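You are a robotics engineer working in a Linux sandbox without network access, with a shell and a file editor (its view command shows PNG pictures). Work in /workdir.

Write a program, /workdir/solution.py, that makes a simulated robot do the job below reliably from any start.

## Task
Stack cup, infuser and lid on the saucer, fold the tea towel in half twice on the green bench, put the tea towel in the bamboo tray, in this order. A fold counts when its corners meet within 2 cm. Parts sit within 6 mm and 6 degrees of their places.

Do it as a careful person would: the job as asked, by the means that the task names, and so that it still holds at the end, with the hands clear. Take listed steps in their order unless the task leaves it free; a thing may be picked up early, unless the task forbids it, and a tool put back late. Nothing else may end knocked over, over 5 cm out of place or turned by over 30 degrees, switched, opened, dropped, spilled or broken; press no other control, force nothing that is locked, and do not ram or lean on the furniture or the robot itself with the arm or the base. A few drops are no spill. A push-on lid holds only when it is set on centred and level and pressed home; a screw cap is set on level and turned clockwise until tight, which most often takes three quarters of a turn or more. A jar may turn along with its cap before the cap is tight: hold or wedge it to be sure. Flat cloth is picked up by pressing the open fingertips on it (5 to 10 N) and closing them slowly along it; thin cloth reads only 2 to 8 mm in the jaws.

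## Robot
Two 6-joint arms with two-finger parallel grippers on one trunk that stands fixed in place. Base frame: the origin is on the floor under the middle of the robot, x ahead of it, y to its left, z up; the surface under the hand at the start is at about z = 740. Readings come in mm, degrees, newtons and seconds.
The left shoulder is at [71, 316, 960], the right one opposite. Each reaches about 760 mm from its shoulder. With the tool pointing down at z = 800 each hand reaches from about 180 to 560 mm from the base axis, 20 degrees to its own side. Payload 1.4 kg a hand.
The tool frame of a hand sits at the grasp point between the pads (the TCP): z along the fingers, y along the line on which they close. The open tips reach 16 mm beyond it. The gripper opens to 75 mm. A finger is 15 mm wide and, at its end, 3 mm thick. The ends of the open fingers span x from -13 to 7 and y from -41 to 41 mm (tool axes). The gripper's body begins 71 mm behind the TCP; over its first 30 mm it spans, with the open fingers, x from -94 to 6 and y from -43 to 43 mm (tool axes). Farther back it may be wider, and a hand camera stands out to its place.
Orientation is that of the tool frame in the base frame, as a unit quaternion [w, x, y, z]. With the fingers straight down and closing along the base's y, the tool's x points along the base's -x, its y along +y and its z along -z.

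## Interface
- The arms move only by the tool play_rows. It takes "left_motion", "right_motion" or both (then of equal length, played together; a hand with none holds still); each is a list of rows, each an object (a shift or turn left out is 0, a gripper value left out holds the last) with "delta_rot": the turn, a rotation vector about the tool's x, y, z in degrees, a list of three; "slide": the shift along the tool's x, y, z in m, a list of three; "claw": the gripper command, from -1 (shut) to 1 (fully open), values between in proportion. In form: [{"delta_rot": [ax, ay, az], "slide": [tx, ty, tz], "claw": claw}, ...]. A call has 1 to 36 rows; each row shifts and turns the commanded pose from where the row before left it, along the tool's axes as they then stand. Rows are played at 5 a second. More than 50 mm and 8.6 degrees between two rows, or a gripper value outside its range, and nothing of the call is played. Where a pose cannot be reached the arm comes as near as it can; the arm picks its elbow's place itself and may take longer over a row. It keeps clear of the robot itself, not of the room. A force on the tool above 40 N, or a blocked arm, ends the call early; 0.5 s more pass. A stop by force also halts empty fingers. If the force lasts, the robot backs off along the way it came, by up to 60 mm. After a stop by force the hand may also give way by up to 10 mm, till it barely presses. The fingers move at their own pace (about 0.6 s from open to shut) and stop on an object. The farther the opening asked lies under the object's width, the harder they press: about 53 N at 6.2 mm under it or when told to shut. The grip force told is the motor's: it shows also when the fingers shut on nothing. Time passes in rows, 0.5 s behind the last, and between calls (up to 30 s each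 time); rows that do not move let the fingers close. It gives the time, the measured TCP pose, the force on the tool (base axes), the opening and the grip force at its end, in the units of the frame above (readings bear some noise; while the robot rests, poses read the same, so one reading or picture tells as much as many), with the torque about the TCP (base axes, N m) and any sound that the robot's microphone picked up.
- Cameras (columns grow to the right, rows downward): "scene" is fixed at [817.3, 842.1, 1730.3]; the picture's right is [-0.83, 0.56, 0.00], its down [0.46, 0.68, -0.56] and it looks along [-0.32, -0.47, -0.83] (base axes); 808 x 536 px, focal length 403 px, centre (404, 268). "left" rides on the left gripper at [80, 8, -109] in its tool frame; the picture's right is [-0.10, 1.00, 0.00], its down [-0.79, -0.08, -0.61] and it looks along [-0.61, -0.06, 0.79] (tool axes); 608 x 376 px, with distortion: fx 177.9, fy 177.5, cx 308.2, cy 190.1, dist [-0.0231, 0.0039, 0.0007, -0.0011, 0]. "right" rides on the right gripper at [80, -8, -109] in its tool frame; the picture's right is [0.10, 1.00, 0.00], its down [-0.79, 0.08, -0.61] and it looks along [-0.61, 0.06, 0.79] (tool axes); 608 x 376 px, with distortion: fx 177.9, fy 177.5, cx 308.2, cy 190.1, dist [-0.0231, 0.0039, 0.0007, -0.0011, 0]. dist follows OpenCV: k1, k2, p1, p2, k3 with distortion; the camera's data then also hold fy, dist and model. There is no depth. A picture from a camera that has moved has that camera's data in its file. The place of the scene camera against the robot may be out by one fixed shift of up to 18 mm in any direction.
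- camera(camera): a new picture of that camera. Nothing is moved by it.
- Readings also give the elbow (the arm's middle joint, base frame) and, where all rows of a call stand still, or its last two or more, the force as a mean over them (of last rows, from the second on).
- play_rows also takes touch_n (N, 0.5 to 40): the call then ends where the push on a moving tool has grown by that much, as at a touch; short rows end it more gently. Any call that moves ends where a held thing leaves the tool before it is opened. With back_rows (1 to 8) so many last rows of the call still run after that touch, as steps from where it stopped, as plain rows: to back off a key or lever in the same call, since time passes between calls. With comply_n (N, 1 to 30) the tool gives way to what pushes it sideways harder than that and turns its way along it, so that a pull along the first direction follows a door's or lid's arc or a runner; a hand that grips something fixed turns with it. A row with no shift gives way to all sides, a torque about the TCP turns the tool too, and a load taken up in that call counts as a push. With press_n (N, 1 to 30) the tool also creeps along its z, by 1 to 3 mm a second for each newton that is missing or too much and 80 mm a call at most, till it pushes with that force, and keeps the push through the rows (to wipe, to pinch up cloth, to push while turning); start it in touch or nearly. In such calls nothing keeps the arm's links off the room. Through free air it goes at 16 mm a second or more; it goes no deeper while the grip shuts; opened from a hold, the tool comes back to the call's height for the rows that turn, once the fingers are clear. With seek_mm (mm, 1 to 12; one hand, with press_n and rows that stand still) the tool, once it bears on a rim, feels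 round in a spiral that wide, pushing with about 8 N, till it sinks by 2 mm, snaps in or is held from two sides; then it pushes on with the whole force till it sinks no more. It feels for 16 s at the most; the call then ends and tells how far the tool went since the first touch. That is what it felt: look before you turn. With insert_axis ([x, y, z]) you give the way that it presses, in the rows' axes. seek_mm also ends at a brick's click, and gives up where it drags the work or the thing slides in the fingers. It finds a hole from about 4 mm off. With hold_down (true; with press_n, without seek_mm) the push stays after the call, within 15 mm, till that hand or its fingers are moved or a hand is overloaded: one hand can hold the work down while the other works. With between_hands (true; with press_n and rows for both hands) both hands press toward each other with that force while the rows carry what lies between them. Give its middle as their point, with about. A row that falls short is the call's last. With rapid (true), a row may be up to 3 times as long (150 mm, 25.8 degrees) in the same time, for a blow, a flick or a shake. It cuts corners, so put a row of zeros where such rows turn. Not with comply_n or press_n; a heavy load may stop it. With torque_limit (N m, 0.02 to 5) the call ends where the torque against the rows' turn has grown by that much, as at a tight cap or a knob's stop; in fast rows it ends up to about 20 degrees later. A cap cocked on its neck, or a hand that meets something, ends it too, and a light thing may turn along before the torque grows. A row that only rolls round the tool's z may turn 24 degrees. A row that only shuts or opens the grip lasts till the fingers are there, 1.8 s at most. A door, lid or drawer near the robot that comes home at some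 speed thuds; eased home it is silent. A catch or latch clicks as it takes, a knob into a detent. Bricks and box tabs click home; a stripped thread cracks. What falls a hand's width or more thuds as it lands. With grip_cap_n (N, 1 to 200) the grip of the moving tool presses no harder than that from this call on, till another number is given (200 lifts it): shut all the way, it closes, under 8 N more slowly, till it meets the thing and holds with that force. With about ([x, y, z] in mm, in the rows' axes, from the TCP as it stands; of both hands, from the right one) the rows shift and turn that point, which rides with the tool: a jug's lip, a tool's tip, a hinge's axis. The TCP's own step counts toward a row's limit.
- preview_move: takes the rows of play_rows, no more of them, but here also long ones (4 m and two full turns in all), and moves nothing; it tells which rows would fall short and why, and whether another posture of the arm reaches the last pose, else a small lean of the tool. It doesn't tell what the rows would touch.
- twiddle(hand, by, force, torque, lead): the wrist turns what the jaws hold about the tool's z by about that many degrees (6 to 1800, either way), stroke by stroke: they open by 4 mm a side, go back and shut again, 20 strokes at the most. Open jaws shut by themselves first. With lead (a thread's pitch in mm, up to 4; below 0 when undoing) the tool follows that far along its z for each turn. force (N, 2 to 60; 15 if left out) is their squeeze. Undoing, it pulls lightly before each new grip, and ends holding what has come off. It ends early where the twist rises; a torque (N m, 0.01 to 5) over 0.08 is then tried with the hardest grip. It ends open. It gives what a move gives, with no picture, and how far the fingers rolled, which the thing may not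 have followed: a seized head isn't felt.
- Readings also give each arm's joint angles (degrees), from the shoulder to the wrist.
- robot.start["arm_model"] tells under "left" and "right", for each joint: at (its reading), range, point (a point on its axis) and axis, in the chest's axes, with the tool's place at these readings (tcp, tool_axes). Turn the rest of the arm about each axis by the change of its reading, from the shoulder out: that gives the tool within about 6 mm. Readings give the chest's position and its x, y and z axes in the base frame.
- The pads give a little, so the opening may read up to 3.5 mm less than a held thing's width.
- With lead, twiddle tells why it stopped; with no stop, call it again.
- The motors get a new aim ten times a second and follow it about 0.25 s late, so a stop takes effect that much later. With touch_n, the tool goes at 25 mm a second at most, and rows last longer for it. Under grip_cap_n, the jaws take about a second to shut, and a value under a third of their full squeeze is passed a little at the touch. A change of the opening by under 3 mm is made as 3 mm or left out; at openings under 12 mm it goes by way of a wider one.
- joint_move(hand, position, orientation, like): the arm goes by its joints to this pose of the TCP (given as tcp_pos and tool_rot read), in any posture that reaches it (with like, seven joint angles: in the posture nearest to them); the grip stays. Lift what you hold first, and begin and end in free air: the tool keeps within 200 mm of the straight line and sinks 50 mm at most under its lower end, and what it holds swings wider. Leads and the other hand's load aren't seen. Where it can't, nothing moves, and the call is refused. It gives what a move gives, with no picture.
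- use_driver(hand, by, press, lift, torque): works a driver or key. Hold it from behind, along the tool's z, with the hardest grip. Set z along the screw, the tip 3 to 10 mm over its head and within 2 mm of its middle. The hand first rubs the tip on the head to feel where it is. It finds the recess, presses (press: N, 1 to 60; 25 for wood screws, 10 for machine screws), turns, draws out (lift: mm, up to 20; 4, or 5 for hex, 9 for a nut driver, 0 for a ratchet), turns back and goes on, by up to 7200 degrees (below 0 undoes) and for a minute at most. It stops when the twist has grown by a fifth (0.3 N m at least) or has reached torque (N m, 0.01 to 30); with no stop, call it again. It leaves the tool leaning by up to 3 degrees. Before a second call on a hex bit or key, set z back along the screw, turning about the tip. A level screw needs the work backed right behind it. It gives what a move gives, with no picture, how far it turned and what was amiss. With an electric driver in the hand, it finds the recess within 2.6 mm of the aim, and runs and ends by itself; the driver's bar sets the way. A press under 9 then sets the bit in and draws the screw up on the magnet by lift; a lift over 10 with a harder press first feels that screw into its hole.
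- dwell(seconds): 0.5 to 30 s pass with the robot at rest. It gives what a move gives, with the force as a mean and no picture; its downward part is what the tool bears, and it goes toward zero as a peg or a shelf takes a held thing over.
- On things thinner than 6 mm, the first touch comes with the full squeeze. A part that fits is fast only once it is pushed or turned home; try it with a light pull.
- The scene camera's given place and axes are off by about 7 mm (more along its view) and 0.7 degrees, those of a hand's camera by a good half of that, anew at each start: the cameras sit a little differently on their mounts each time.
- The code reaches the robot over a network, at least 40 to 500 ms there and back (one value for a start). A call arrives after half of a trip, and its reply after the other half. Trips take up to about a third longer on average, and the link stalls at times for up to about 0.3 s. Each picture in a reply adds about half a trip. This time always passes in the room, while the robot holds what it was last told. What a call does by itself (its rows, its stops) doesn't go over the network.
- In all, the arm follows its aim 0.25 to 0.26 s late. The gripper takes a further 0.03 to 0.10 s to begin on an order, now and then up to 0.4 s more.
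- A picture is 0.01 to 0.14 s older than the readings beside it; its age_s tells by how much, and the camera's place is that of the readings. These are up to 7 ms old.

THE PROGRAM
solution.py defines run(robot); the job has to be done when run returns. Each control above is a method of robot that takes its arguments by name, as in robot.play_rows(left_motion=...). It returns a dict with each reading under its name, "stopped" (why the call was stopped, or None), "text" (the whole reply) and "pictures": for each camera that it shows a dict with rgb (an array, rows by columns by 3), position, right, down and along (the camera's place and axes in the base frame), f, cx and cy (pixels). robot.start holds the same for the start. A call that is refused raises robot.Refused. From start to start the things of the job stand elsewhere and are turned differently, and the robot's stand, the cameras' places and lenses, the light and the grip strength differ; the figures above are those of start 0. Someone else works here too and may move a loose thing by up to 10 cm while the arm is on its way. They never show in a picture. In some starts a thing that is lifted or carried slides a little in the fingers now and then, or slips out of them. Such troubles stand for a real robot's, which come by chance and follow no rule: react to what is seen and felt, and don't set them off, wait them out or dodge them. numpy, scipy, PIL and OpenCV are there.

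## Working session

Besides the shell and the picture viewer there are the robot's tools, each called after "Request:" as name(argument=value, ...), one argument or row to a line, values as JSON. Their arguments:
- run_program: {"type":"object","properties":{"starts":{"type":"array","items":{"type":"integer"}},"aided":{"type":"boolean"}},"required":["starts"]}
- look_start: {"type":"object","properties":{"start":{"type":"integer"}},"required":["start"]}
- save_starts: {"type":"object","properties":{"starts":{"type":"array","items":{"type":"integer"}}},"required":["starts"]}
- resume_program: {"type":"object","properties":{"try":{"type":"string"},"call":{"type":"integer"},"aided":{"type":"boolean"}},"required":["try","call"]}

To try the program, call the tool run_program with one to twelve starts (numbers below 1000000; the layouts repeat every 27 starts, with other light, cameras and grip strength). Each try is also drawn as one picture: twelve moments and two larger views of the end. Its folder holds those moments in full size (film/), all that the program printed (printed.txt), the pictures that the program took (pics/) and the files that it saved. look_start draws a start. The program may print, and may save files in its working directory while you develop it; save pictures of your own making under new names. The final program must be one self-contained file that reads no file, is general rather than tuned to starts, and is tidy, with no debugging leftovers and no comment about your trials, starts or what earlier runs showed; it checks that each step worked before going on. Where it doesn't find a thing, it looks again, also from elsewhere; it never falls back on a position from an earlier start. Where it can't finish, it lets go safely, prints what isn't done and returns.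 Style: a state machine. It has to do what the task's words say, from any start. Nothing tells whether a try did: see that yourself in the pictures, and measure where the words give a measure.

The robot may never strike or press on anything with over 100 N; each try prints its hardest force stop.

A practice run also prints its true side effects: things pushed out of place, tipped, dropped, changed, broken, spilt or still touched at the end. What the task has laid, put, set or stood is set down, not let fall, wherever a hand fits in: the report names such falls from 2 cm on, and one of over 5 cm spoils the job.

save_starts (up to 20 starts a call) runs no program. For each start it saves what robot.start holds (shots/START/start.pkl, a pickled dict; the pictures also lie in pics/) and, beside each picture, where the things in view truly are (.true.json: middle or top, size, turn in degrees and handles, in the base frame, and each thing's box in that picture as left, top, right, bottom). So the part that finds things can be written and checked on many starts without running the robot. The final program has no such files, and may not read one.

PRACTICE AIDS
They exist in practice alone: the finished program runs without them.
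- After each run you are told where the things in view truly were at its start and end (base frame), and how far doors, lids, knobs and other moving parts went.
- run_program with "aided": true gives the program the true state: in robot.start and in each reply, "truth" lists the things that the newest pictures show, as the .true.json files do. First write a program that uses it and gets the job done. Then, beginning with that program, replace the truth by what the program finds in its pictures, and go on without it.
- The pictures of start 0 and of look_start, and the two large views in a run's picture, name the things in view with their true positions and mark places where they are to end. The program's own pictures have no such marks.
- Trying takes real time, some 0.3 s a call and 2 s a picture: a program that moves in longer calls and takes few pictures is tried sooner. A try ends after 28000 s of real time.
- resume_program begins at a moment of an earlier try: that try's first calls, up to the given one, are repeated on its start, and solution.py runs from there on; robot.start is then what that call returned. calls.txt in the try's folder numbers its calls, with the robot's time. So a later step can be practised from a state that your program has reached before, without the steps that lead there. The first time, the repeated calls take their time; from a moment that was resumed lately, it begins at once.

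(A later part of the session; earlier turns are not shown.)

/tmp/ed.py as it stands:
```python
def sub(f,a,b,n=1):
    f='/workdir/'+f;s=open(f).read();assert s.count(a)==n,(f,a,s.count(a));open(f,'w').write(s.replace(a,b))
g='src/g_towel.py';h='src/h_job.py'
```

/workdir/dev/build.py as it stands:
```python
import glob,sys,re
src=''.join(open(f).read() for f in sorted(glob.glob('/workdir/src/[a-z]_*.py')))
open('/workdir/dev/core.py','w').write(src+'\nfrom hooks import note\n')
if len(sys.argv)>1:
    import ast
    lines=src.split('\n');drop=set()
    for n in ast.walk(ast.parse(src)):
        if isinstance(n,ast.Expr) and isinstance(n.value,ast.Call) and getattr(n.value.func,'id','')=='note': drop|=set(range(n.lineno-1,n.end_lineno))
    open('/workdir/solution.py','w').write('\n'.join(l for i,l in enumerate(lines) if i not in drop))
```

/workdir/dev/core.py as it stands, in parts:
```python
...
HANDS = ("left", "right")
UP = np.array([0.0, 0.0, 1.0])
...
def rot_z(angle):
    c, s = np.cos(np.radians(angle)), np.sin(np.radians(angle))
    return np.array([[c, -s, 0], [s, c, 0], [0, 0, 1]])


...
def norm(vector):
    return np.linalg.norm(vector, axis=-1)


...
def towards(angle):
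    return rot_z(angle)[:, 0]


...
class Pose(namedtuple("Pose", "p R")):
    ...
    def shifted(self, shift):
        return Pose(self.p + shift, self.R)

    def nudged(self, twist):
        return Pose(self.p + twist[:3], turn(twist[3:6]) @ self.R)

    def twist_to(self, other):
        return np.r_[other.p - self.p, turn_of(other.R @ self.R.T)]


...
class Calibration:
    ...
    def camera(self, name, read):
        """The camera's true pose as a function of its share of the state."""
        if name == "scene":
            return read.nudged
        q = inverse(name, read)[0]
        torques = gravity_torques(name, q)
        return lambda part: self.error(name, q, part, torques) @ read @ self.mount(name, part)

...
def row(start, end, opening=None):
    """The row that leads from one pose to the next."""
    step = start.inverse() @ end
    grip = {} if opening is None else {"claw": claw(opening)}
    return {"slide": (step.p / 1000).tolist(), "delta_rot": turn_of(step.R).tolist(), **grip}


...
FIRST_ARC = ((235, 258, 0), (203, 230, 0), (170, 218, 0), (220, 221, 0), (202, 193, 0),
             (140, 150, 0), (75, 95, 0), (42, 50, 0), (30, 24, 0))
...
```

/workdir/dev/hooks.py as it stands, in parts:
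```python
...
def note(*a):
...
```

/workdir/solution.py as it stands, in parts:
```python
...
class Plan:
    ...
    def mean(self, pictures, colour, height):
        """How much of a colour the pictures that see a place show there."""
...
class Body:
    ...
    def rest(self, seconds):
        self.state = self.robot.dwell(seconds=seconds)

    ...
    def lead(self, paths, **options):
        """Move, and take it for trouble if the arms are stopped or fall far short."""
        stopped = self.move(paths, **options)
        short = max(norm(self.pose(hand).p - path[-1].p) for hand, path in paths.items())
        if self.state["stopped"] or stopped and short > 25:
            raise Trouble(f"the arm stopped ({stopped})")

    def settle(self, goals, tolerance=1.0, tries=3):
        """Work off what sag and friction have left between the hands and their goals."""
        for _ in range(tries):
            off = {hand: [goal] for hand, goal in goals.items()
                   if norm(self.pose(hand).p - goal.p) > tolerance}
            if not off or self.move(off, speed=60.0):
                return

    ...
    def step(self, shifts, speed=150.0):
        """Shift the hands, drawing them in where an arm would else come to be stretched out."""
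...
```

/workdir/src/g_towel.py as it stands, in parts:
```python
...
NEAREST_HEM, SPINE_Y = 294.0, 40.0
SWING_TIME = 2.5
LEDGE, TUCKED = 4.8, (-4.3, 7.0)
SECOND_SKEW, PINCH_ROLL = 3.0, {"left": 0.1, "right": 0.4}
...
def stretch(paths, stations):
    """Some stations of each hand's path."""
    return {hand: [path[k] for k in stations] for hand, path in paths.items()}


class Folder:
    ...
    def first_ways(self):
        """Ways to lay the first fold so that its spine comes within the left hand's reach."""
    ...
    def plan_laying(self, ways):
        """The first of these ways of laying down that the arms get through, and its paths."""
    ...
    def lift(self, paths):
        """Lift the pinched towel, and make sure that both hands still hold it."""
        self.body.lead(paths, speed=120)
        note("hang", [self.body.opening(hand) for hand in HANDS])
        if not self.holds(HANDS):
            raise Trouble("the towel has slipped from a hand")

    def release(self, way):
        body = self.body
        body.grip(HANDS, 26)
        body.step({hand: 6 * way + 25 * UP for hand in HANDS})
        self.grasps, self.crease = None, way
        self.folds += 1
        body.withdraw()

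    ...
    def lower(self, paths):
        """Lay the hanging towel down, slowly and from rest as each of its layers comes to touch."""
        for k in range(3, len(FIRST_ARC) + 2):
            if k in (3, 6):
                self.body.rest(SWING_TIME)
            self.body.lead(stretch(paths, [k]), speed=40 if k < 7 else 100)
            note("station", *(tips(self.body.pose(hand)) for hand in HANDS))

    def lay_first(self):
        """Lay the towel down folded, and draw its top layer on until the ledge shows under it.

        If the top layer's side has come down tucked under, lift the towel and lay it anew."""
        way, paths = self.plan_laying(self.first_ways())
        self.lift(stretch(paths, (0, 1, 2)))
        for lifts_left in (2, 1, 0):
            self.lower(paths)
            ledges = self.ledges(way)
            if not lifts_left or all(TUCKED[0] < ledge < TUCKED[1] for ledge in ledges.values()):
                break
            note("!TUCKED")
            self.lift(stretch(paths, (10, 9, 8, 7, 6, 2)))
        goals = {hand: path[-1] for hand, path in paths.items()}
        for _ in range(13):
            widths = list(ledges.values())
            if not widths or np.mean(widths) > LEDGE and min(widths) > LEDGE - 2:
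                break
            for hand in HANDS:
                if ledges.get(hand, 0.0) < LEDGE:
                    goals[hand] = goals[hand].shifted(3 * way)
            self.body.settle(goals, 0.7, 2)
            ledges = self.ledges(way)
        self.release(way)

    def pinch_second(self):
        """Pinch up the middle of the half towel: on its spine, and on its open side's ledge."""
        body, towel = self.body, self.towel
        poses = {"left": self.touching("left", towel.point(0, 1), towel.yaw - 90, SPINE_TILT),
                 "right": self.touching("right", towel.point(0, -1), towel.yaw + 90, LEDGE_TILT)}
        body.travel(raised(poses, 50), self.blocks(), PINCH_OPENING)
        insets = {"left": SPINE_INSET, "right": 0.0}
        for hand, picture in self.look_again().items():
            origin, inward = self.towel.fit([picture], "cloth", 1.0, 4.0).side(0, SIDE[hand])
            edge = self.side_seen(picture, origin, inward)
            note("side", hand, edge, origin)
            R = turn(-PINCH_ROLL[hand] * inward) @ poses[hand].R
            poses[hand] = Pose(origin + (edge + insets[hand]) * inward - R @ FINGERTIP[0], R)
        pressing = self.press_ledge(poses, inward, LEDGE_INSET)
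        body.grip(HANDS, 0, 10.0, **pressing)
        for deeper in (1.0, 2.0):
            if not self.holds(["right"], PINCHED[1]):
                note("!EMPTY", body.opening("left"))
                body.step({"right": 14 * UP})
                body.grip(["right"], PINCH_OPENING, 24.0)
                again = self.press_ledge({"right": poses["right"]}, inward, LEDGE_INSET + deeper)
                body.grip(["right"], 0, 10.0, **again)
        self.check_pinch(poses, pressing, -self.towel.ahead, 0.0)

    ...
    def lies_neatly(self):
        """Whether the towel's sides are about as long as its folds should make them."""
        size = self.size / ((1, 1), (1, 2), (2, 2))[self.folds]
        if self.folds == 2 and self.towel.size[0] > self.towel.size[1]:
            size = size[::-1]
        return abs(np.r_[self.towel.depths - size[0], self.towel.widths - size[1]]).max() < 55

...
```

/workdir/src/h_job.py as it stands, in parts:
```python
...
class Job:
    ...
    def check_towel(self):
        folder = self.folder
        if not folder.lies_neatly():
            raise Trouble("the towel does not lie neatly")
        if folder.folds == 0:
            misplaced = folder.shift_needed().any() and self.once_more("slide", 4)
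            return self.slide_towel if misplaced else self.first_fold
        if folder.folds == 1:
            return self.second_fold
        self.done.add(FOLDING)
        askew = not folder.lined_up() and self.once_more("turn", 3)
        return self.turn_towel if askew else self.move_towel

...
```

```bash
cd /workdir; python3 - <<'E'
import cv2,glob,numpy as np
rows=[]
for d,n in [('158_start347',80),('158_start347',88),('158_start347',96),('158_start347',106),('158_start347',116),('158_start345',None)]:
    if n is None:
        fs=sorted(glob.glob(f'runs/159_start235/pics/*_left.png'));f=[x for x in fs if 165<int(x.split('/')[-1][:3])][3]
    else: f=f'runs/{d}/pics/{n:03d}_left.png'
    im=cv2.imread(f)[::-1,::-1][110:290,320:580]
    im=cv2.resize(np.ascontiguousarray(im),None,fx=2.2,fy=2.2,interpolation=cv2.INTER_CUBIC);cv2.putText(im,f[5:],(5,20),0,.6,(0,255,255),2);rows.append(im)
cv2.imwrite('/tmp/a.png',np.clip(np.vstack([np.hstack(rows[i:i+3]) for i in (0,3)])*1.25,0,255).astype(np.uint8))
E
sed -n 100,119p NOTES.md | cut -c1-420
```

```text
(no output)
```

View /tmp/a.png

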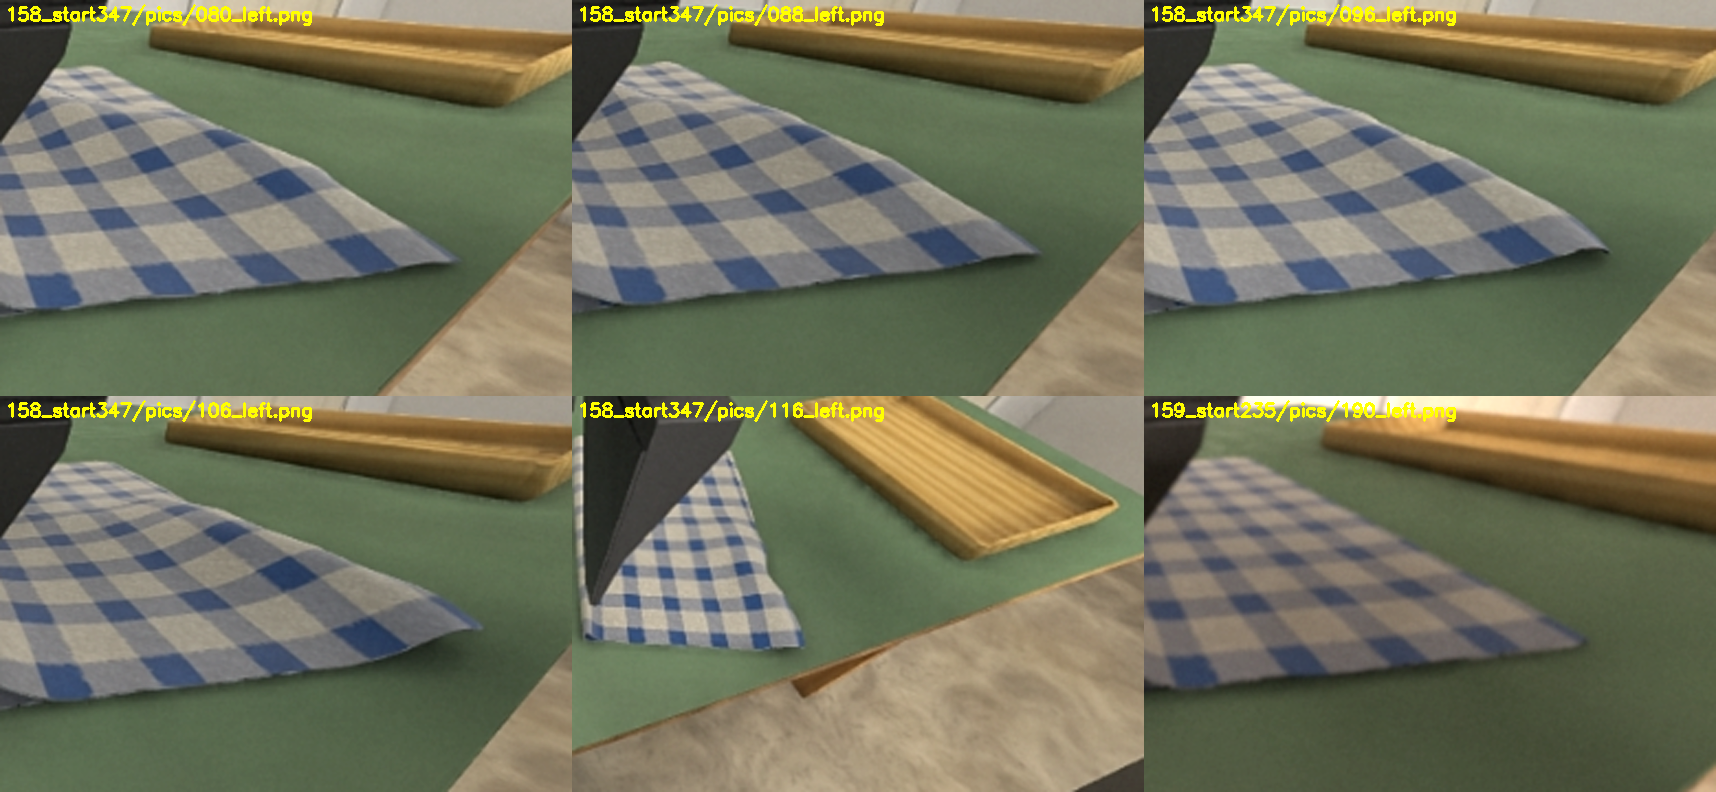

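```bash
cd /workdir; cat > dev/x20.py <<'E'
import sys;sys.path.insert(0,'/workdir/dev')
from core import *
def run(robot):
    S={'s':robot.start}
    def read(h):
        w,x,y,z=S['s'][h+'_tool_rot'];return Pose(np.array(S['s'][h+'_tcp_pos'],float),Rotation.from_quat([x,y,z,w]).as_matrix())
    S['s']=robot.dwell(seconds=0.5)
    base={h:read(h) for h in HANDS};way=towards(74)
    def go(before,height,speed):
        M={}
        G={h:base[h].shifted(-(before+7)*way+(height-24)*UP) for h in HANDS}
        n=max(1,int(np.ceil(max(norm(G[h].p-read(h).p) for h in HANDS)/speed/0.2)))
        for h in HANDS:
            a=read(h);t=a.twist_to(G[h]);P=[a.nudged(t*k/n) for k in range(n+1)]
            M[h+'_motion']=[row(p,q) for p,q in zip(P,P[1:])]
        S['s']=robot.play_rows(**M)
        if S['s']['stopped']: print(S['s']['stopped'])
    def see(tag,cams=('left','scene')):
        for c in cams: r=robot.camera(camera=c)
        T=r['truth'];T={a['name']:a for a in (T['things'] if isinstance(T,dict) else T)}
        if 'tea towel' in T:
            C=np.array(T['tea towel']['own_corners']);R=rot_z(-16)
            print(tag,((C[0]-C[3])@R).round(),((C[1]-C[2])@R).round(),C[:,2],(C[3]@R).round(),S['s']['left_width'],S['s']['right_width'])
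    see('now')
    for b,h in ((42,50),(75,95),(140,150),(202,193),(235,258)): go(b,h,120)
    S['s']=robot.dwell(seconds=2.5);see('hang')
    for k,(b,h,_) in enumerate(FIRST_ARC[1:],3):
        if k==6: S['s']=robot.dwell(seconds=2.5)
        go(b,h,40 if k<7 else 100)
    see('laid')
    for b in (20,10,0):
        go(b,24,40);see(f'drawn {b}')
E
printf "import sys;sys.path.insert(0,'/workdir/dev')\nfrom x20 import run\n" > solution.py; sed -n '192,197p' runs/159_start234/calls.txt
```

```text
192 185.1 s play_rows
193 186.0 s play_rows
194 186.1 s camera
195 186.4 s camera
196 188.2 s play_rows
197 189.0 s play_rows
```

Request:
resume_program(
  try="159_start234",
  call=195,
  aided=true,
)

```text
start 234: the program ran to its end; ended at 219 s after 31 calls; force stops 0; side effects: tea towel is still touched; picture: runs/160_start234/film.png
truly, at the start (base frame, mm): saucer middle [483.0, 215.0, 748.0], turned 9.0 degrees; infuser cup middle [241.0, 248.0, 776.0], turned -17.0 degrees; steel infuser middle [700.0, 361.0, 769.0], turned -157.0 degrees; cup lid middle [716.0, 233.0, 755.0], turned 120.0 degrees; tea towel middle [397.0, -108.0, 741.0], its own corners [[253.0, -341.0, 741.0], [563.0, -330.0, 741.0], [544.0, 127.0, 741.0], [230.0, 113.0, 743.0]], 99% lying open; green bench top [545.0, -100.0, 740.0], turned -90.0 degrees; linen tray top [395.0, -470.0, 745.0], turned -90.0 degrees
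truly, at the end (base frame, mm): saucer middle [483.0, 215.0, 748.0], turned 9.0 degrees; infuser cup middle [495.0, 208.0, 781.0], turned -31.0 degrees; steel infuser middle [484.0, 215.0, 802.0], turned -174.0 degrees; cup lid middle [484.0, 214.0, 840.0], turned 130.0 degrees; tea towel middle [430.0, -67.0, 745.0], its own corners [[256.0, -126.0, 755.0], [563.0, -194.0, 743.0], [568.0, -196.0, 741.0], [265.0, -129.0, 741.0]], 47% lying open; green bench top [545.0, -100.0, 740.0], turned -90.0 degrees; linen tray top [395.0, -470.0, 745.0], turned -90.0 degrees
now [  1. -34.   1.] [  0. -36.   0.] [742. 741. 741. 741.] [278. -11. 741.] 2.3 2.0
hang [ -3. -25.  22.] [ -5. -11.  32.] [763. 787. 755. 741.] [290. -66. 741.] 2.3 2.0
laid [-10. -20.  15.] [ -5. -17.   0.] [756. 741. 741. 741.] [290. -53. 741.] 2.3 2.0
drawn 20 [ -9. -17.  13.] [ -5. -17.   0.] [754. 741. 741. 741.] [290. -54. 741.] 2.3 2.0
drawn 10 [-7. -9. 12.] [ -5. -10.   0.] [753. 741. 741. 741.] [290. -52. 741.] 2.3 2.0
drawn 0 [-9.  0. 14.] [-5.  1.  2.] [755. 743. 741. 741.] [290. -51. 741.] 2.3 2.0
```

```bash
cd /workdir; cp dev/bak/solution_159.py solution.py
```

```text
(no output)
```

```bash
cd /workdir; ls runs/160_start234/pics | grep png | tr '\n' ' '; python3 - <<'E'
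import cv2,glob,numpy as np
rows=[]
for f in sorted(glob.glob('runs/160_start234/pics/*_left.png'))[-6:]:
    im=cv2.imread(f)[::-1,::-1][60:330,220:600]
    im=cv2.resize(np.ascontiguousarray(im),None,fx=1.5,fy=1.5,interpolation=cv2.INTER_CUBIC);cv2.putText(im,f[5:],(5,20),0,.6,(0,255,255),2);rows.append(im)
cv2.imwrite('/tmp/a.png',np.clip(np.vstack([np.hstack(rows[i:i+3]) for i in (0,3)])*1.25,0,255).astype(np.uint8))
E
```

```text
223_right.png 226_left.png 227_scene.png 234_left.png 236_scene.png 247_left.png 248_scene.png 250_left.png 251_scene.png 253_left.png 254_scene.png 256_left.png 257_scene.png 
```

View /tmp/a.png

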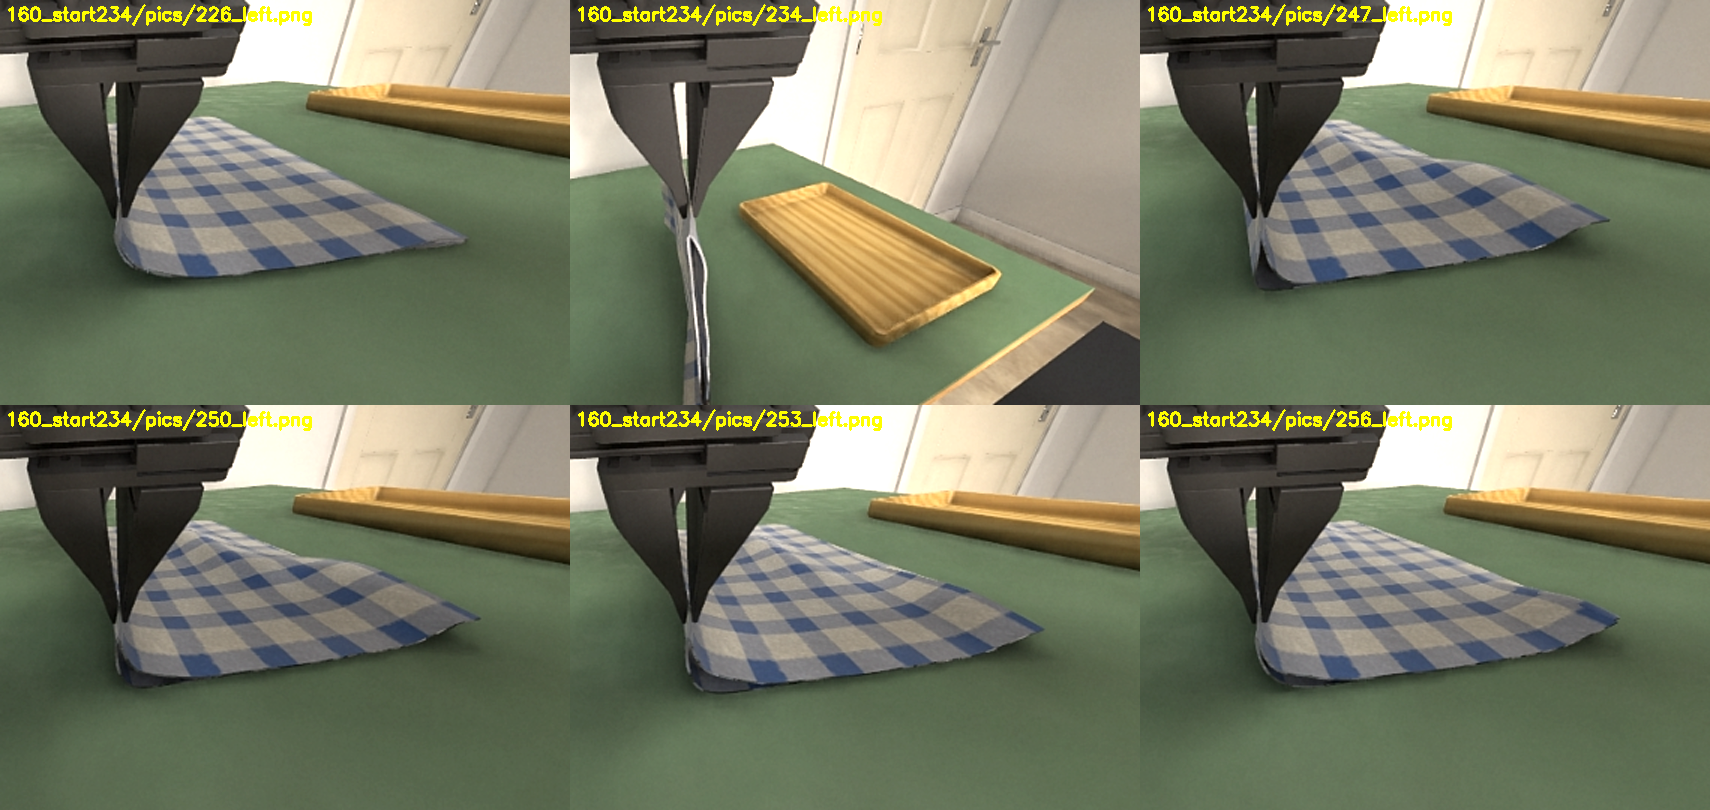

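```bash
cd /workdir; for f in runs/14[4-8]_*/notes.txt; do grep -m2 -E "hang|station" $f | grep -E "\[\[|HALF" | cut -c1-260 | sed "s|^|${f:5:12} |"; done | head -70
```

```text
145_start136 [48 48] !station [252.9,-138.4,994.3] [490.0,-220.2,990.0] [[225.6,-123.3,797.0],[516.3,-235.2,786.0],[522.3,-225.3,753.0],[225.7,-119.3,763.0]]
145_start140 [47 40] !station [292.9,-120.4,996.0] [537.0,-180.1,986.0] [[252.2,-108.9,799.0],[554.2,-179.6,782.0],[558.2,-177.6,750.0],[251.2,-105.9,764.0]]
145_start143 [48 54] !station [233.5,-113.8,994.4] [458.7,-224.7,991.0] [[201.5,-95.8,797.0],[481.4,-236.0,790.0],[487.4,-229.0,757.0],[203.5,-91.8,761.0]]
145_start145 [46 43] !station [282.9,-155.3,995.6] [526.5,-219.5,986.8] [[243.4,-149.0,797.0],[546.4,-224.8,784.0],[550.4,-217.8,752.0],[243.4,-146.0,762.0]]
145_start152 [47 45] !station [271.5,-154.4,996.6] [516.3,-216.4,989.6] [[234.7,-146.5,800.0],[536.7,-218.4,787.0],[541.7,-212.4,754.0],[233.7,-143.5,764.0]]
145_start158 [61 50] !station [330.1,-193.3,991.0] [567.3,-283.0,988.0] [[291.5,-182.2,796.0],[582.0,-293.8,782.0],[590.0,-284.8,749.0],[293.5,-180.1,757.0]]
145_start163 [47 45] !station [275.3,-160.5,995.4] [515.5,-213.1,989.5] [[256.9,-130.5,783.0],[550.8,-221.7,787.0],[527.7,-205.9,752.0],[246.7,-102.6,784.0]]
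145_start172 [29 32] !station [282.9,-137.2,996.1] [519.0,-221.4,989.8] [[247.6,-124.6,799.0],[538.4,-235.0,788.0],[545.4,-222.0,755.0],[247.6,-121.6,763.0]]
145_start175 [47 46] !station [283.1,-153.0,993.9] [524.0,-217.3,991.9] [[244.8,-144.3,798.0],[547.7,-226.7,789.0],[551.7,-216.7,756.0],[245.8,-141.3,762.0]]
145_start180 [46 44] !station [270.7,-172.0,993.2] [510.1,-236.0,992.1] [[233.0,-166.7,796.0],[536.3,-241.7,790.0],[542.3,-235.7,757.0],[236.0,-163.7,759.0]]
145_start181 [47 52] !station [273.0,-153.7,992.5] [515.8,-216.6,989.2] [[236.8,-148.2,795.0],[539.0,-224.6,787.0],[545.0,-218.6,754.0],[239.8,-140.2,758.0]]
145_start188 [47 43] !station [270.1,-155.5,991.8] [514.2,-215.9,986.4] [[231.1,-149.9,796.0],[535.5,-220.0,783.0],[539.5,-216.0,750.0],[232.1,-144.9,759.0]]
148_start111 [29 28] !station [271.2,-120.1,969.0] [509.7,-191.3,970.0] [[241.7,-109.0,769.0],[536.5,-202.6,768.0],[545.5,-194.6,741.0],[240.7,-109.0,741.0]]
148_start120 [46 50] !station [273.9,-120.9,967.2] [516.3,-188.5,971.9] [[245.5,-112.9,767.0],[544.3,-204.6,772.0],[549.3,-195.6,741.0],[244.5,-112.9,741.0]]
148_start121 [46 46] !station [283.2,-119.4,967.6] [525.2,-191.3,971.5] [[253.5,-106.7,770.0],[551.2,-200.4,770.0],[556.2,-199.4,741.0],[252.4,-110.7,741.0]]
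148_start125 [48 56] !station [272.9,-123.5,967.0] [516.1,-191.3,969.5] [[245.0,-114.6,769.0],[541.1,-207.5,769.0],[548.1,-200.5,741.0],[243.0,-115.6,741.0]]
148_start126 [48 46] !station [273.5,-145.0,970.5] [515.4,-207.2,971.5] [[242.5,-134.9,774.0],[540.8,-219.7,770.0],[549.8,-209.7,741.0],[240.5,-137.0,741.0]]
148_start181 [48 50] !station [272.6,-123.3,970.7] [515.8,-188.3,969.1] [[237.8,-120.3,772.0],[542.0,-193.5,766.0],[545.0,-197.5,741.0],[239.8,-120.3,741.0]]
148_start188 [48 45] !station [273.1,-125.5,967.5] [517.6,-187.3,971.4] [[244.7,-116.5,769.0],[544.2,-201.7,769.0],[548.2,-198.7,741.0],[243.7,-117.5,741.0]]
148_start84/ [29 40] !station [268.7,-123.9,967.2] [512.3,-191.7,972.4] [[242.8,-111.5,768.0],[539.5,-203.4,769.0],[548.5,-193.4,741.0],[239.8,-117.5,741.0]]
148_start87/ [48 65] !station [275.5,-120.1,968.2] [514.3,-189.6,970.9] [[248.8,-108.2,767.0],[540.1,-208.3,770.0],[552.1,-193.3,741.0],[246.8,-110.2,741.0]]
148_start88/ [29 34] !station [270.7,-84.7,968.3] [512.3,-148.9,970.7] [[238.2,-77.1,770.0],[538.6,-159.5,769.0],[542.6,-157.5,741.0],[238.2,-76.1,741.0]]
148_start99/ [47 54] !station [273.8,-141.5,971.0] [517.9,-206.0,972.9] [[242.6,-134.8,773.0],[544.2,-213.8,772.0],[551.2,-210.7,741.0],[244.6,-134.8,741.0]]
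```

```bash
cd /workdir; cat > /tmp/e2.py <<'E'
exec(open('/tmp/ed.py').read())
s=open('src/g_towel.py').read()
a=s.index('    def lay_first(self):');b=s.index('    def pinch_second(self):')
s=s[:a]+'''    def uncover(self, way, paths, ledges):
        """Draw the top layer on until the ledge shows under it. Returns whether it does."""
        goals = {hand: path[-1] for hand, path in paths.items()}
        for _ in range(13):
            widths = list(ledges.values())
            if not widths or np.mean(widths) > LEDGE and min(widths) > LEDGE - 2:
                return True
            for hand in HANDS:
                if ledges.get(hand, 0.0) < LEDGE:
                    goals[hand] = goals[hand].shifted(3 * way)
            self.body.settle(goals, 0.7, 2)
            ledges = self.ledges(way)
        return min(ledges.values(), default=LEDGE) > LEDGE / 4

    def lay_first(self):
        """Lay the towel down folded, with the ledge uncovered.

        If a layer's side has come down tucked under, lift the towel well clear and lay it anew."""
        way, paths = self.plan_laying(self.first_ways())
        self.lift(stretch(paths, (0, 1, 2)))
        for lifts_left in (2, 1, 0):
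            self.lower(paths)
            ledges = self.ledges(way)
            flat = all(TUCKED[0] < ledge < TUCKED[1] for ledge in ledges.values())
            uncovered = (flat or not lifts_left) and self.uncover(way, paths, ledges)
            if uncovered or not lifts_left:
                break
            note("!TUCKED")
            self.lift(stretch(paths, (10, 9, 8, 7, 6, 2)))
            self.body.step({hand: HANG_CLEAR * UP for hand in HANDS}, 60)
            self.body.rest(SWING_TIME / 2)
            self.body.lead(stretch(paths, [2]), speed=40)
        self.release(way)

'''+s[b:]
open('src/g_towel.py','w').write(s)
sub('src/g_towel.py','SWING_TIME = 2.5\n','SWING_TIME, HANG_CLEAR = 2.5, 25.0\n')
sub('src/h_job.py','''        if not folder.lies_neatly():
            raise''','''        self.done.discard(FOLDING)
        if not folder.lies_neatly():
            raise''')
E
python3 /tmp/e2.py; python3 dev/build.py x; sed -n 40,400p solution.py
```

```text
    return cv2.Rodrigues(np.radians(np.asarray(vector, float)))[0]


def turn_of(matrix):
    """Rotation vector of a rotation matrix."""
    return Rotation.from_matrix(matrix).as_rotvec(degrees=True)


def norm(vector):
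    return np.linalg.norm(vector, axis=-1)


def unit(vector):
    vector = np.asarray(vector, float)
    return vector / (norm(vector)[..., None] + 1e-12)


def heading(vector):
    return np.degrees(np.arctan2(vector[1], vector[0]))


def towards(angle):
    return rot_z(angle)[:, 0]


def wrap(angle):
    return (angle + 180) % 360 - 180


def at(point, height):
    """The point that lies a given height over the bench at this place."""
    return np.array([point[0], point[1], BENCH_Z + height])


def pointing_down(yaw, tilt=0.0):
    """Tool axes with the fingers down, swung forward by tilt."""
    return rot_z(yaw) @ rot_y(180 - tilt)


class Pose(namedtuple("Pose", "p R")):
    def __matmul__(self, other):
        return Pose(self.p + self.R @ other.p, self.R @ other.R)

    def inverse(self):
        return Pose(-self.R.T @ self.p, self.R.T)

    def apply(self, points):
        return np.asarray(points, float) @ self.R.T + self.p

    def shifted(self, shift):
        return Pose(self.p + shift, self.R)

    def nudged(self, twist):
        return Pose(self.p + twist[:3], turn(twist[3:6]) @ self.R)

    def twist_to(self, other):
        return np.r_[other.p - self.p, turn_of(other.R @ self.R.T)]


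def jacobian(function, x, step=1e-3):
    value = function(x)
    columns = [(function(x + step * e) - value) / step for e in np.eye(len(x))]
    return value, np.array(columns).T


def robust_fit(residuals, start, mean, prior, scale, rounds=4):
    """Minimise Cauchy-weighted residuals under a Gaussian prior (given as information).

    Returns the optimum and the information that the residuals add there."""
    x = np.array(start, float)
    r, J = jacobian(residuals, x)
    for _ in range(rounds):
        weight = 1 / (1 + (r / scale) ** 2) / max(1.0, scale)
        information = J.T @ (J * weight[:, None])
        x = x - np.linalg.solve(information + prior, J.T @ (weight * r) + prior @ (x - mean))
        r = residuals(x)
    return x, information


# ---------------------------------------------------------------------------- the arms

SIDE = {"left": 1.0, "right": -1.0}
SHOULDER = {hand: np.array([60.0, 300.0 * side, 960.0]) for hand, side in SIDE.items()}
UPPER_ARM, FOREARM, WRIST = 264.0, np.array([-60.0, 0.0, 245.0]), 74.0
TOOL = np.array([44.0, 0.0, 166.3])
JOINT_LOW = np.array([-148.0, -88.0, 2.0, -88.0, 2.0, -118.0])
JOINT_HIGH = np.array([173.0, 118.0, 175.0, 88.0, 178.0, 118.0])
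TIP = 16.0
FULL_OPENING = 75.0
CAMERA_MOUNT = {
    hand: Pose(np.array([80.0, 7.9 * side, -109.5]),
               rot_z(-90 + 5.6 * side) @ rot_x(37.76) @ rot_z(179.9))
    for hand, side in SIDE.items()}
FINGER_BALLS = np.array([[-2, 2, 8, 8], [-9, 4, -12, 15], [-18, 10, -36, 22], [-26, 12, -55, 26]])
HAND_BALLS = np.array([[88, 0, -119, 20], [52, 0, -119, 12], [18, 0, -119, 14], [-44, 0, -122, 36],
                       [-20, 18, -84, 30], [-20, -18, -84, 30], [-68, 18, -84, 30],
                       [-68, -18, -84, 30]])
TOOL_BALLS = 2 * len(FINGER_BALLS) + len(HAND_BALLS)


def forward(hand, q):
    """The tool's pose and a point and axis for each joint."""
    sign = -SIDE[hand]
    R = rot_z(sign * q[0])
    p = SHOULDER[hand]
    points, axes = [p], [sign * UP]
    for link, angle in (([20.0, 0, 0], q[1]), ([0, 0, UPPER_ARM], q[2]), (FOREARM, q[3])):
        p, R = p + R @ link, R @ rot_y(angle)
        points.append(p)
        axes.append(R[:, 1])
    p = p + WRIST * R[:, 2]
    R = R @ rot_x(sign * (q[4] - 90))
    points += [p, p]
    axes += [sign * R[:, 0], sign * R[:, 2]]
    R = R @ rot_z(sign * q[5])
    return Pose(p + R @ TOOL, R), np.array(points), np.array(axes)


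def inverse(hand, pose):
    """Joint angles for a tool pose, and by how far the pose lies beyond the arm's length."""
    sign = -SIDE[hand]
    wrist = pose.p - pose.R @ TOOL - SHOULDER[hand]
    azimuth = heading(wrist)
    A = rot_z(-azimuth) @ pose.R
    swing = np.degrees(np.arcsin(np.clip(-A[1, 2], -1, 1)))
    pitch = np.degrees(np.arctan2(A[0, 2], A[2, 2])) % 360
    roll = heading(((rot_y(pitch) @ rot_x(swing)).T @ A)[:, 0])
    out = norm(wrist[:2]) - 20 - WRIST * np.sin(np.radians(pitch))
    rise = wrist[2] - WRIST * np.cos(np.radians(pitch))
    fore, span = norm(FOREARM), np.hypot(out, rise)
    cosine = (span ** 2 - UPPER_ARM ** 2 - fore ** 2) / (2 * UPPER_ARM * fore)
    bend = np.arccos(np.clip(cosine, -1, 1))
    shoulder = np.degrees(np.arctan2(out, rise)
                          - np.arctan2(fore * np.sin(bend), UPPER_ARM + fore * np.cos(bend)))
    elbow = np.degrees(bend + np.arctan2(-FOREARM[0], FOREARM[2]))
    q = [sign * azimuth, shoulder, elbow, pitch - shoulder - elbow, 90 + sign * swing, sign * roll]
    return np.array(q), span - UPPER_ARM - fore


def in_reach(hand, pose, spare=12.0):
    """Whether the arm can take this pose with some length, and a few degrees, to spare."""
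    q, beyond = inverse(hand, pose)
    return beyond < -spare and (q > JOINT_LOW + 6).all() and (q < JOINT_HIGH - 6).all()


def bearing(hand, point):
    return heading(point[:2] - SHOULDER[hand][:2])


def balls(hand, pose, opening):
    """Balls (x, y, z, radius) that cover the fingers, the hand and the arm, in this order."""
    _, points, axes = forward(hand, inverse(hand, pose)[0])
    finger = FINGER_BALLS + [0, opening / 2, 0, 0]
    local = np.vstack([finger, finger * [1, -1, 1, 1], HAND_BALLS])
    steps = np.linspace(0, 1, 5)[:, None]
    arm = np.vstack([points[4] + 70 * SIDE[hand] * axes[4], points[4],
                     points[3] + steps * (points[2] - points[3]),
                     points[2] + steps * (points[1] - points[2])])
    radii = np.r_[local[:, 3], 38, 40, 45, 45, 50, 60, 60, 60, 45, 42, 42, 45]
    return np.c_[np.vstack([pose.apply(local[:, :3]), arm]), radii]


def gravity_torques(hand, q):
    """What the links' weight asks of the four middle joints, in N m."""
    tool, points, axes = forward(hand, q)
    centres = np.array([*((points[1:4] + points[2:5]) / 2), points[4] + 54 * tool.R[:, 2]])
    weights = 9.81e-3 * np.array([1.24, 0.85, 0.46, 1.1])
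    arms = np.array([weights[j:] @ (centres[j:] - points[j + 1]) for j in range(4)])
    return arms[:, 0] * axes[1:5, 1] - arms[:, 1] * axes[1:5, 0]


# ---------------------------------------------------------------------------- pictures

BEAM = np.array([[x, y, z] for x in (-100, 165) for y in (-440, 440) for z in (810, 872)], float)
FINGER_OUTER = np.array([[5.5, 21.7, -41.1], [5.5, 8.3, -9.1], [5.5, 3.0, 16.0], [5.5, 0.8, 16.0]])
FINGER_INNER = np.array([[-12.5, 0.0, 8.9], [-36.5, 0.0, -31.1]])
FINGER_HULL = np.array([[6, 0, 16], [6, 4, 16], [-9, 0, 16], [6, 0, -64], [6, 30, -60],
                        [-58, 0, -64], [-58, 30, -64]], float)
HAND_IN_PICTURE = np.array([[225, 376], [190, 325], [180, 275], [240, 254], [380, 254],
                            [440, 275], [430, 325], [395, 376]], np.int32)
FAINT = 0.7
ANY_EDGE = 0.3
CIRCLE = np.array([towards(angle) for angle in range(0, 360, 5)])


def lattice(limits, step):
    """The points of a regular grid that reaches so far to all sides of the origin."""
    axes = [np.arange(-(limit // step), limit // step + 1) * step for limit in limits]
    return np.stack(np.meshgrid(*axes), -1).reshape(-1, len(axes))


def ramp(values, low, high):
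    return np.clip((values - low) / (high - low), 0, 1)


def sample(image, pixels, outside=0.0):
    """Bilinear values of a float image at an array of pixel positions."""
    flat = pixels.reshape(-1, pixels.shape[-2], 2).astype(np.float32)
    values = cv2.remap(image, flat, None, cv2.INTER_LINEAR, borderValue=(outside,) * 3)
    return values.reshape(pixels.shape[:-1] + image.shape[2:])


def greenest(chroma):
    """The greenest of the colours that fill a good part of a picture."""
    counts, cool, dull = np.histogram2d(*chroma.T, bins=80, range=[(-0.6, 1.0)] * 2)
    counts = cv2.boxFilter(counts, -1, (5, 5), normalize=False)
    peaks = (counts == cv2.dilate(counts, np.ones((7, 7)))) & (counts > 0.04 * len(chroma))
    rows, columns = np.nonzero(peaks | (counts == counts.max()))
    best = np.argmax(cool[rows] + dull[columns])
    return np.array([cool[rows[best]], dull[columns[best]]]) + 0.01


class Picture:
    """A picture with its lens, its camera's pose and maps of the colours that matter."""

    def __init__(self, data, pose, bench_chroma=None):
        self.pose = pose
        self.focal = np.array([data["f"], data.get("fy", data["f"])])
        self.centre = np.array([data["cx"], data["cy"]]) - 0.5
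        self.dist = np.array(data.get("dist", np.zeros(5)), float)
        self.rgb = np.asarray(data["rgb"], np.float32)
        self.clear = np.ones(self.rgb.shape[:2], np.float32)
        self.smooth = cv2.GaussianBlur(self.rgb, (0, 0), 0.7)
        self.grain = 1.0 + np.median(norm(self.smooth[2::3, ::3] - self.smooth[:-2:3, ::3]))
        level = np.log(self.smooth + 4)
        chroma = level[..., 1:2] - level[..., ::2]
        some, light = chroma[::3, ::3].reshape(-1, 2), level[::3, ::3].mean(-1).ravel()
        self.bench_chroma = greenest(some) if bench_chroma is None else bench_chroma
        self.bench_light = np.median(light)
        for radius in (0.09, 0.06):
            near = norm(some - self.bench_chroma) < radius
            if near.sum() > 300:
                self.bench_chroma = np.median(some[near], axis=0)
                self.bench_light = np.median(light[near])
        cool, dull = np.moveaxis(chroma - self.bench_chroma.astype(np.float32), -1, 0)
        self.dark = np.float32(self.bench_light) - level.mean(-1)
        self.green = ramp(np.hypot(cool, dull), 0.17, 0.09)
        self.foreign = 1 - self.green
        self.teal = ramp(cool, -0.06, 0.06) * ramp(dull, -0.07, -0.14) * ramp(dull, -0.40, -0.32)
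        self.grey = ramp(np.hypot(cool + 0.2, dull + 0.2), 0.19, 0.11)
        self.warm = ramp(cool, -0.06, -0.14)
        self.blue = ramp(dull, -0.29, -0.37)
        self.wood = ramp(cool, -0.15, -0.25) * ramp(dull, 0.0, 0.1)
        checked = np.maximum(self.blue, ramp(dull, -0.02, -0.08))
        self.cloth = self.foreign * (1 - self.wood) * checked

    def project(self, points, pose=None):
        """Pixels of points; those out of the lens's field come far outside the picture."""
        pose = self.pose if pose is None else pose
        local = (np.asarray(points, float) - pose.p) @ pose.R
        depth = np.maximum(local[..., 2], 1e-3)
        x, y = local[..., 0] / depth, local[..., 1] / depth
        r2 = np.minimum(x * x + y * y, 9.0)
        k1, k2, p1, p2, k3 = self.dist
        gain = 1 + r2 * (k1 + r2 * (k2 + r2 * k3))
        x, y = np.clip(x, -9, 9), np.clip(y, -9, 9)
        bent = np.stack([x * gain + 2 * p1 * x * y + p2 * (r2 + 2 * x * x),
                         y * gain + 2 * p2 * x * y + p1 * (r2 + 2 * y * y)], -1)
        return bent * self.focal + self.centre

    def rays(self, pixels):
        """Unit directions of pixels, in the camera's axes."""
        bent = (np.asarray(pixels, float) - self.centre) / self.focal
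        flat = cv2.undistortPoints(bent[:, None], np.eye(3), self.dist)[:, 0]
        return unit(np.c_[flat, np.ones(len(flat))])

    def bench_border(self):
        """Rays of the pixels at which the outline of all that is green ends in plain view."""
        green = (cv2.GaussianBlur(self.green * self.clear, (0, 0), 1.0) > 0.5).astype(np.uint8)
        _, labels, stats, _ = cv2.connectedComponentsWithStats(green)
        large = stats[:, cv2.CC_STAT_AREA] > 0.04 * green.sum()
        large[0] = False
        contours = cv2.findContours(large[labels].astype(np.uint8), cv2.RETR_EXTERNAL,
                                    cv2.CHAIN_APPROX_NONE)[0]
        if not contours:
            return np.zeros((0, 3))
        pixels = np.vstack(contours)[::3, 0]
        rays = self.rays(pixels)
        flat = (rays[:, :2] / rays[:, 2:] * self.focal).astype(np.float32)
        hull = cv2.convexHull(flat)
        outermost = np.array([cv2.pointPolygonTest(hull, p, True) < 3 for p in flat.tolist()])
        inner = cv2.erode(self.clear, np.ones((7, 7)), borderValue=0)
        return rays[outermost & (inner[pixels[:, 1], pixels[:, 0]] > 0)]

    def sees(self, points):
        return sample(self.clear, self.project(points))

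    def hide(self, points, margin=0, pose=None):
        """Leave out what lies behind the convex hull of these points."""
        hull = cv2.convexHull(np.round(self.project(points, pose)).astype(np.int32))
        cv2.fillConvexPoly(self.clear, hull, 0.0)
        if margin:
            cv2.polylines(self.clear, [hull], True, 0.0, 2 * margin)

    def hide_balls(self, some):
        for *centre, radius in some:
            ray = centre - self.pose.p
            if ray @ self.pose.R[:, 2] > max(0.3 * norm(ray), radius):
                across = unit(np.cross(ray, self.pose.R[:, 1]))
                plane = np.array([across, np.cross(unit(ray), across)])
                self.hide(centre + (radius + 6) * CIRCLE[::6, :2] @ plane)

    def hide_ahead(self, points, margin):
        """Leave out the hull of those points that lie well in front of the camera."""
        local = self.pose.inverse().apply(points)
        ahead = points[local[:, 2] > 0.35 * norm(local)]
        if len(ahead) > 2:
            self.hide(ahead, margin)

    def hide_beam(self, margin=5):
        steps = np.linspace(0, 1, 12)[:, None, None]
        self.hide_ahead((BEAM[:, None, None] * steps + BEAM * (1 - steps)).reshape(-1, 3), margin)

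    def hide_hand(self, mount, opening):
        cv2.fillPoly(self.clear, [HAND_IN_PICTURE], 0.0)
        for side in (1, -1):
            self.hide((FINGER_HULL + [0, opening / 2, 0]) * [1, side, 1], 2, mount)

    def across(self, points, onward, pose=None):
        """The pixels of points on a line, and its normals there: to the right of its way."""
        pixels = self.project(points, pose)
        return pixels, unit(self.project(onward, pose) - pixels)[:, ::-1] * [-1, 1]

    def edginess(self, pixels, normal, inside):
        """How much pixels lie on an edge across these normals, with one kind of pixel behind it."""
        change = sample(self.smooth, pixels + normal) - sample(self.smooth, pixels - normal)
        step = sample(inside, pixels - 1.5 * normal) - sample(inside, pixels + 1.5 * normal)
        return np.sqrt(norm(change)) * (ANY_EDGE + np.clip(step, 0, 1)) * sample(self.clear, pixels)

    def edges(self, points, onward, reach, inside, pose=None, outermost=False, strict=True):
        """Look across a predicted line for edges with one kind of pixel on their left; unless
        strict, others will do too. onward holds points a little farther along the line.

        Returns which points found their edge, the edges' pixels and the line's normals."""
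        pixels, normal = self.across(points, onward, pose)
        along = normal[:, ::-1] * [1, -1]
        offsets = np.arange(-2 * reach - 10, 2 * reach + 11) / 2
        lines = pixels[:, None] + offsets[None, :, None] * normal[:, None]

        def band(image):
            return sum(sample(image, lines + k * along[:, None]) for k in (-1, 0, 1)) / 3

        slope = norm(gaussian_filter1d(band(self.rgb), 1.4, axis=1, order=1))
        share = uniform_filter1d(band(inside), 3, axis=1)
        step = np.clip(np.roll(share, 4, axis=1) - np.roll(share, -4, axis=1), 0, 1)
        valid = (slope >= np.roll(slope, 1, axis=1)) & (slope > np.roll(slope, -1, axis=1))
        valid &= (abs(offsets) <= reach) & (slope > 1)
        valid &= uniform_filter1d(band(self.clear), 13 if strict else 7, axis=1) > 0.99
        valid &= (step > 0.4) | (not strict) & (slope > FAINT * self.grain)
        score = valid * np.sqrt(slope) * (ANY_EDGE + step)
        score *= np.exp(offsets / 6 if outermost else -0.5 * (offsets / reach) ** 2)
        rows = np.flatnonzero(valid.any(1))
        best = score[rows].argmax(1)
        a, b, c = (slope[rows, best + k] for k in (-1, 0, 1))
        found = offsets[best] + 0.25 * (a - c) / (a - 2 * b + c - 1e-9)
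        return rows, pixels[rows] + found[:, None] * normal[rows], normal[rows]


def outline(corners, spacing, margin=0.0):
    """Points along a polygon, and for each a point a little farther along."""
    points, onward = [], []
```

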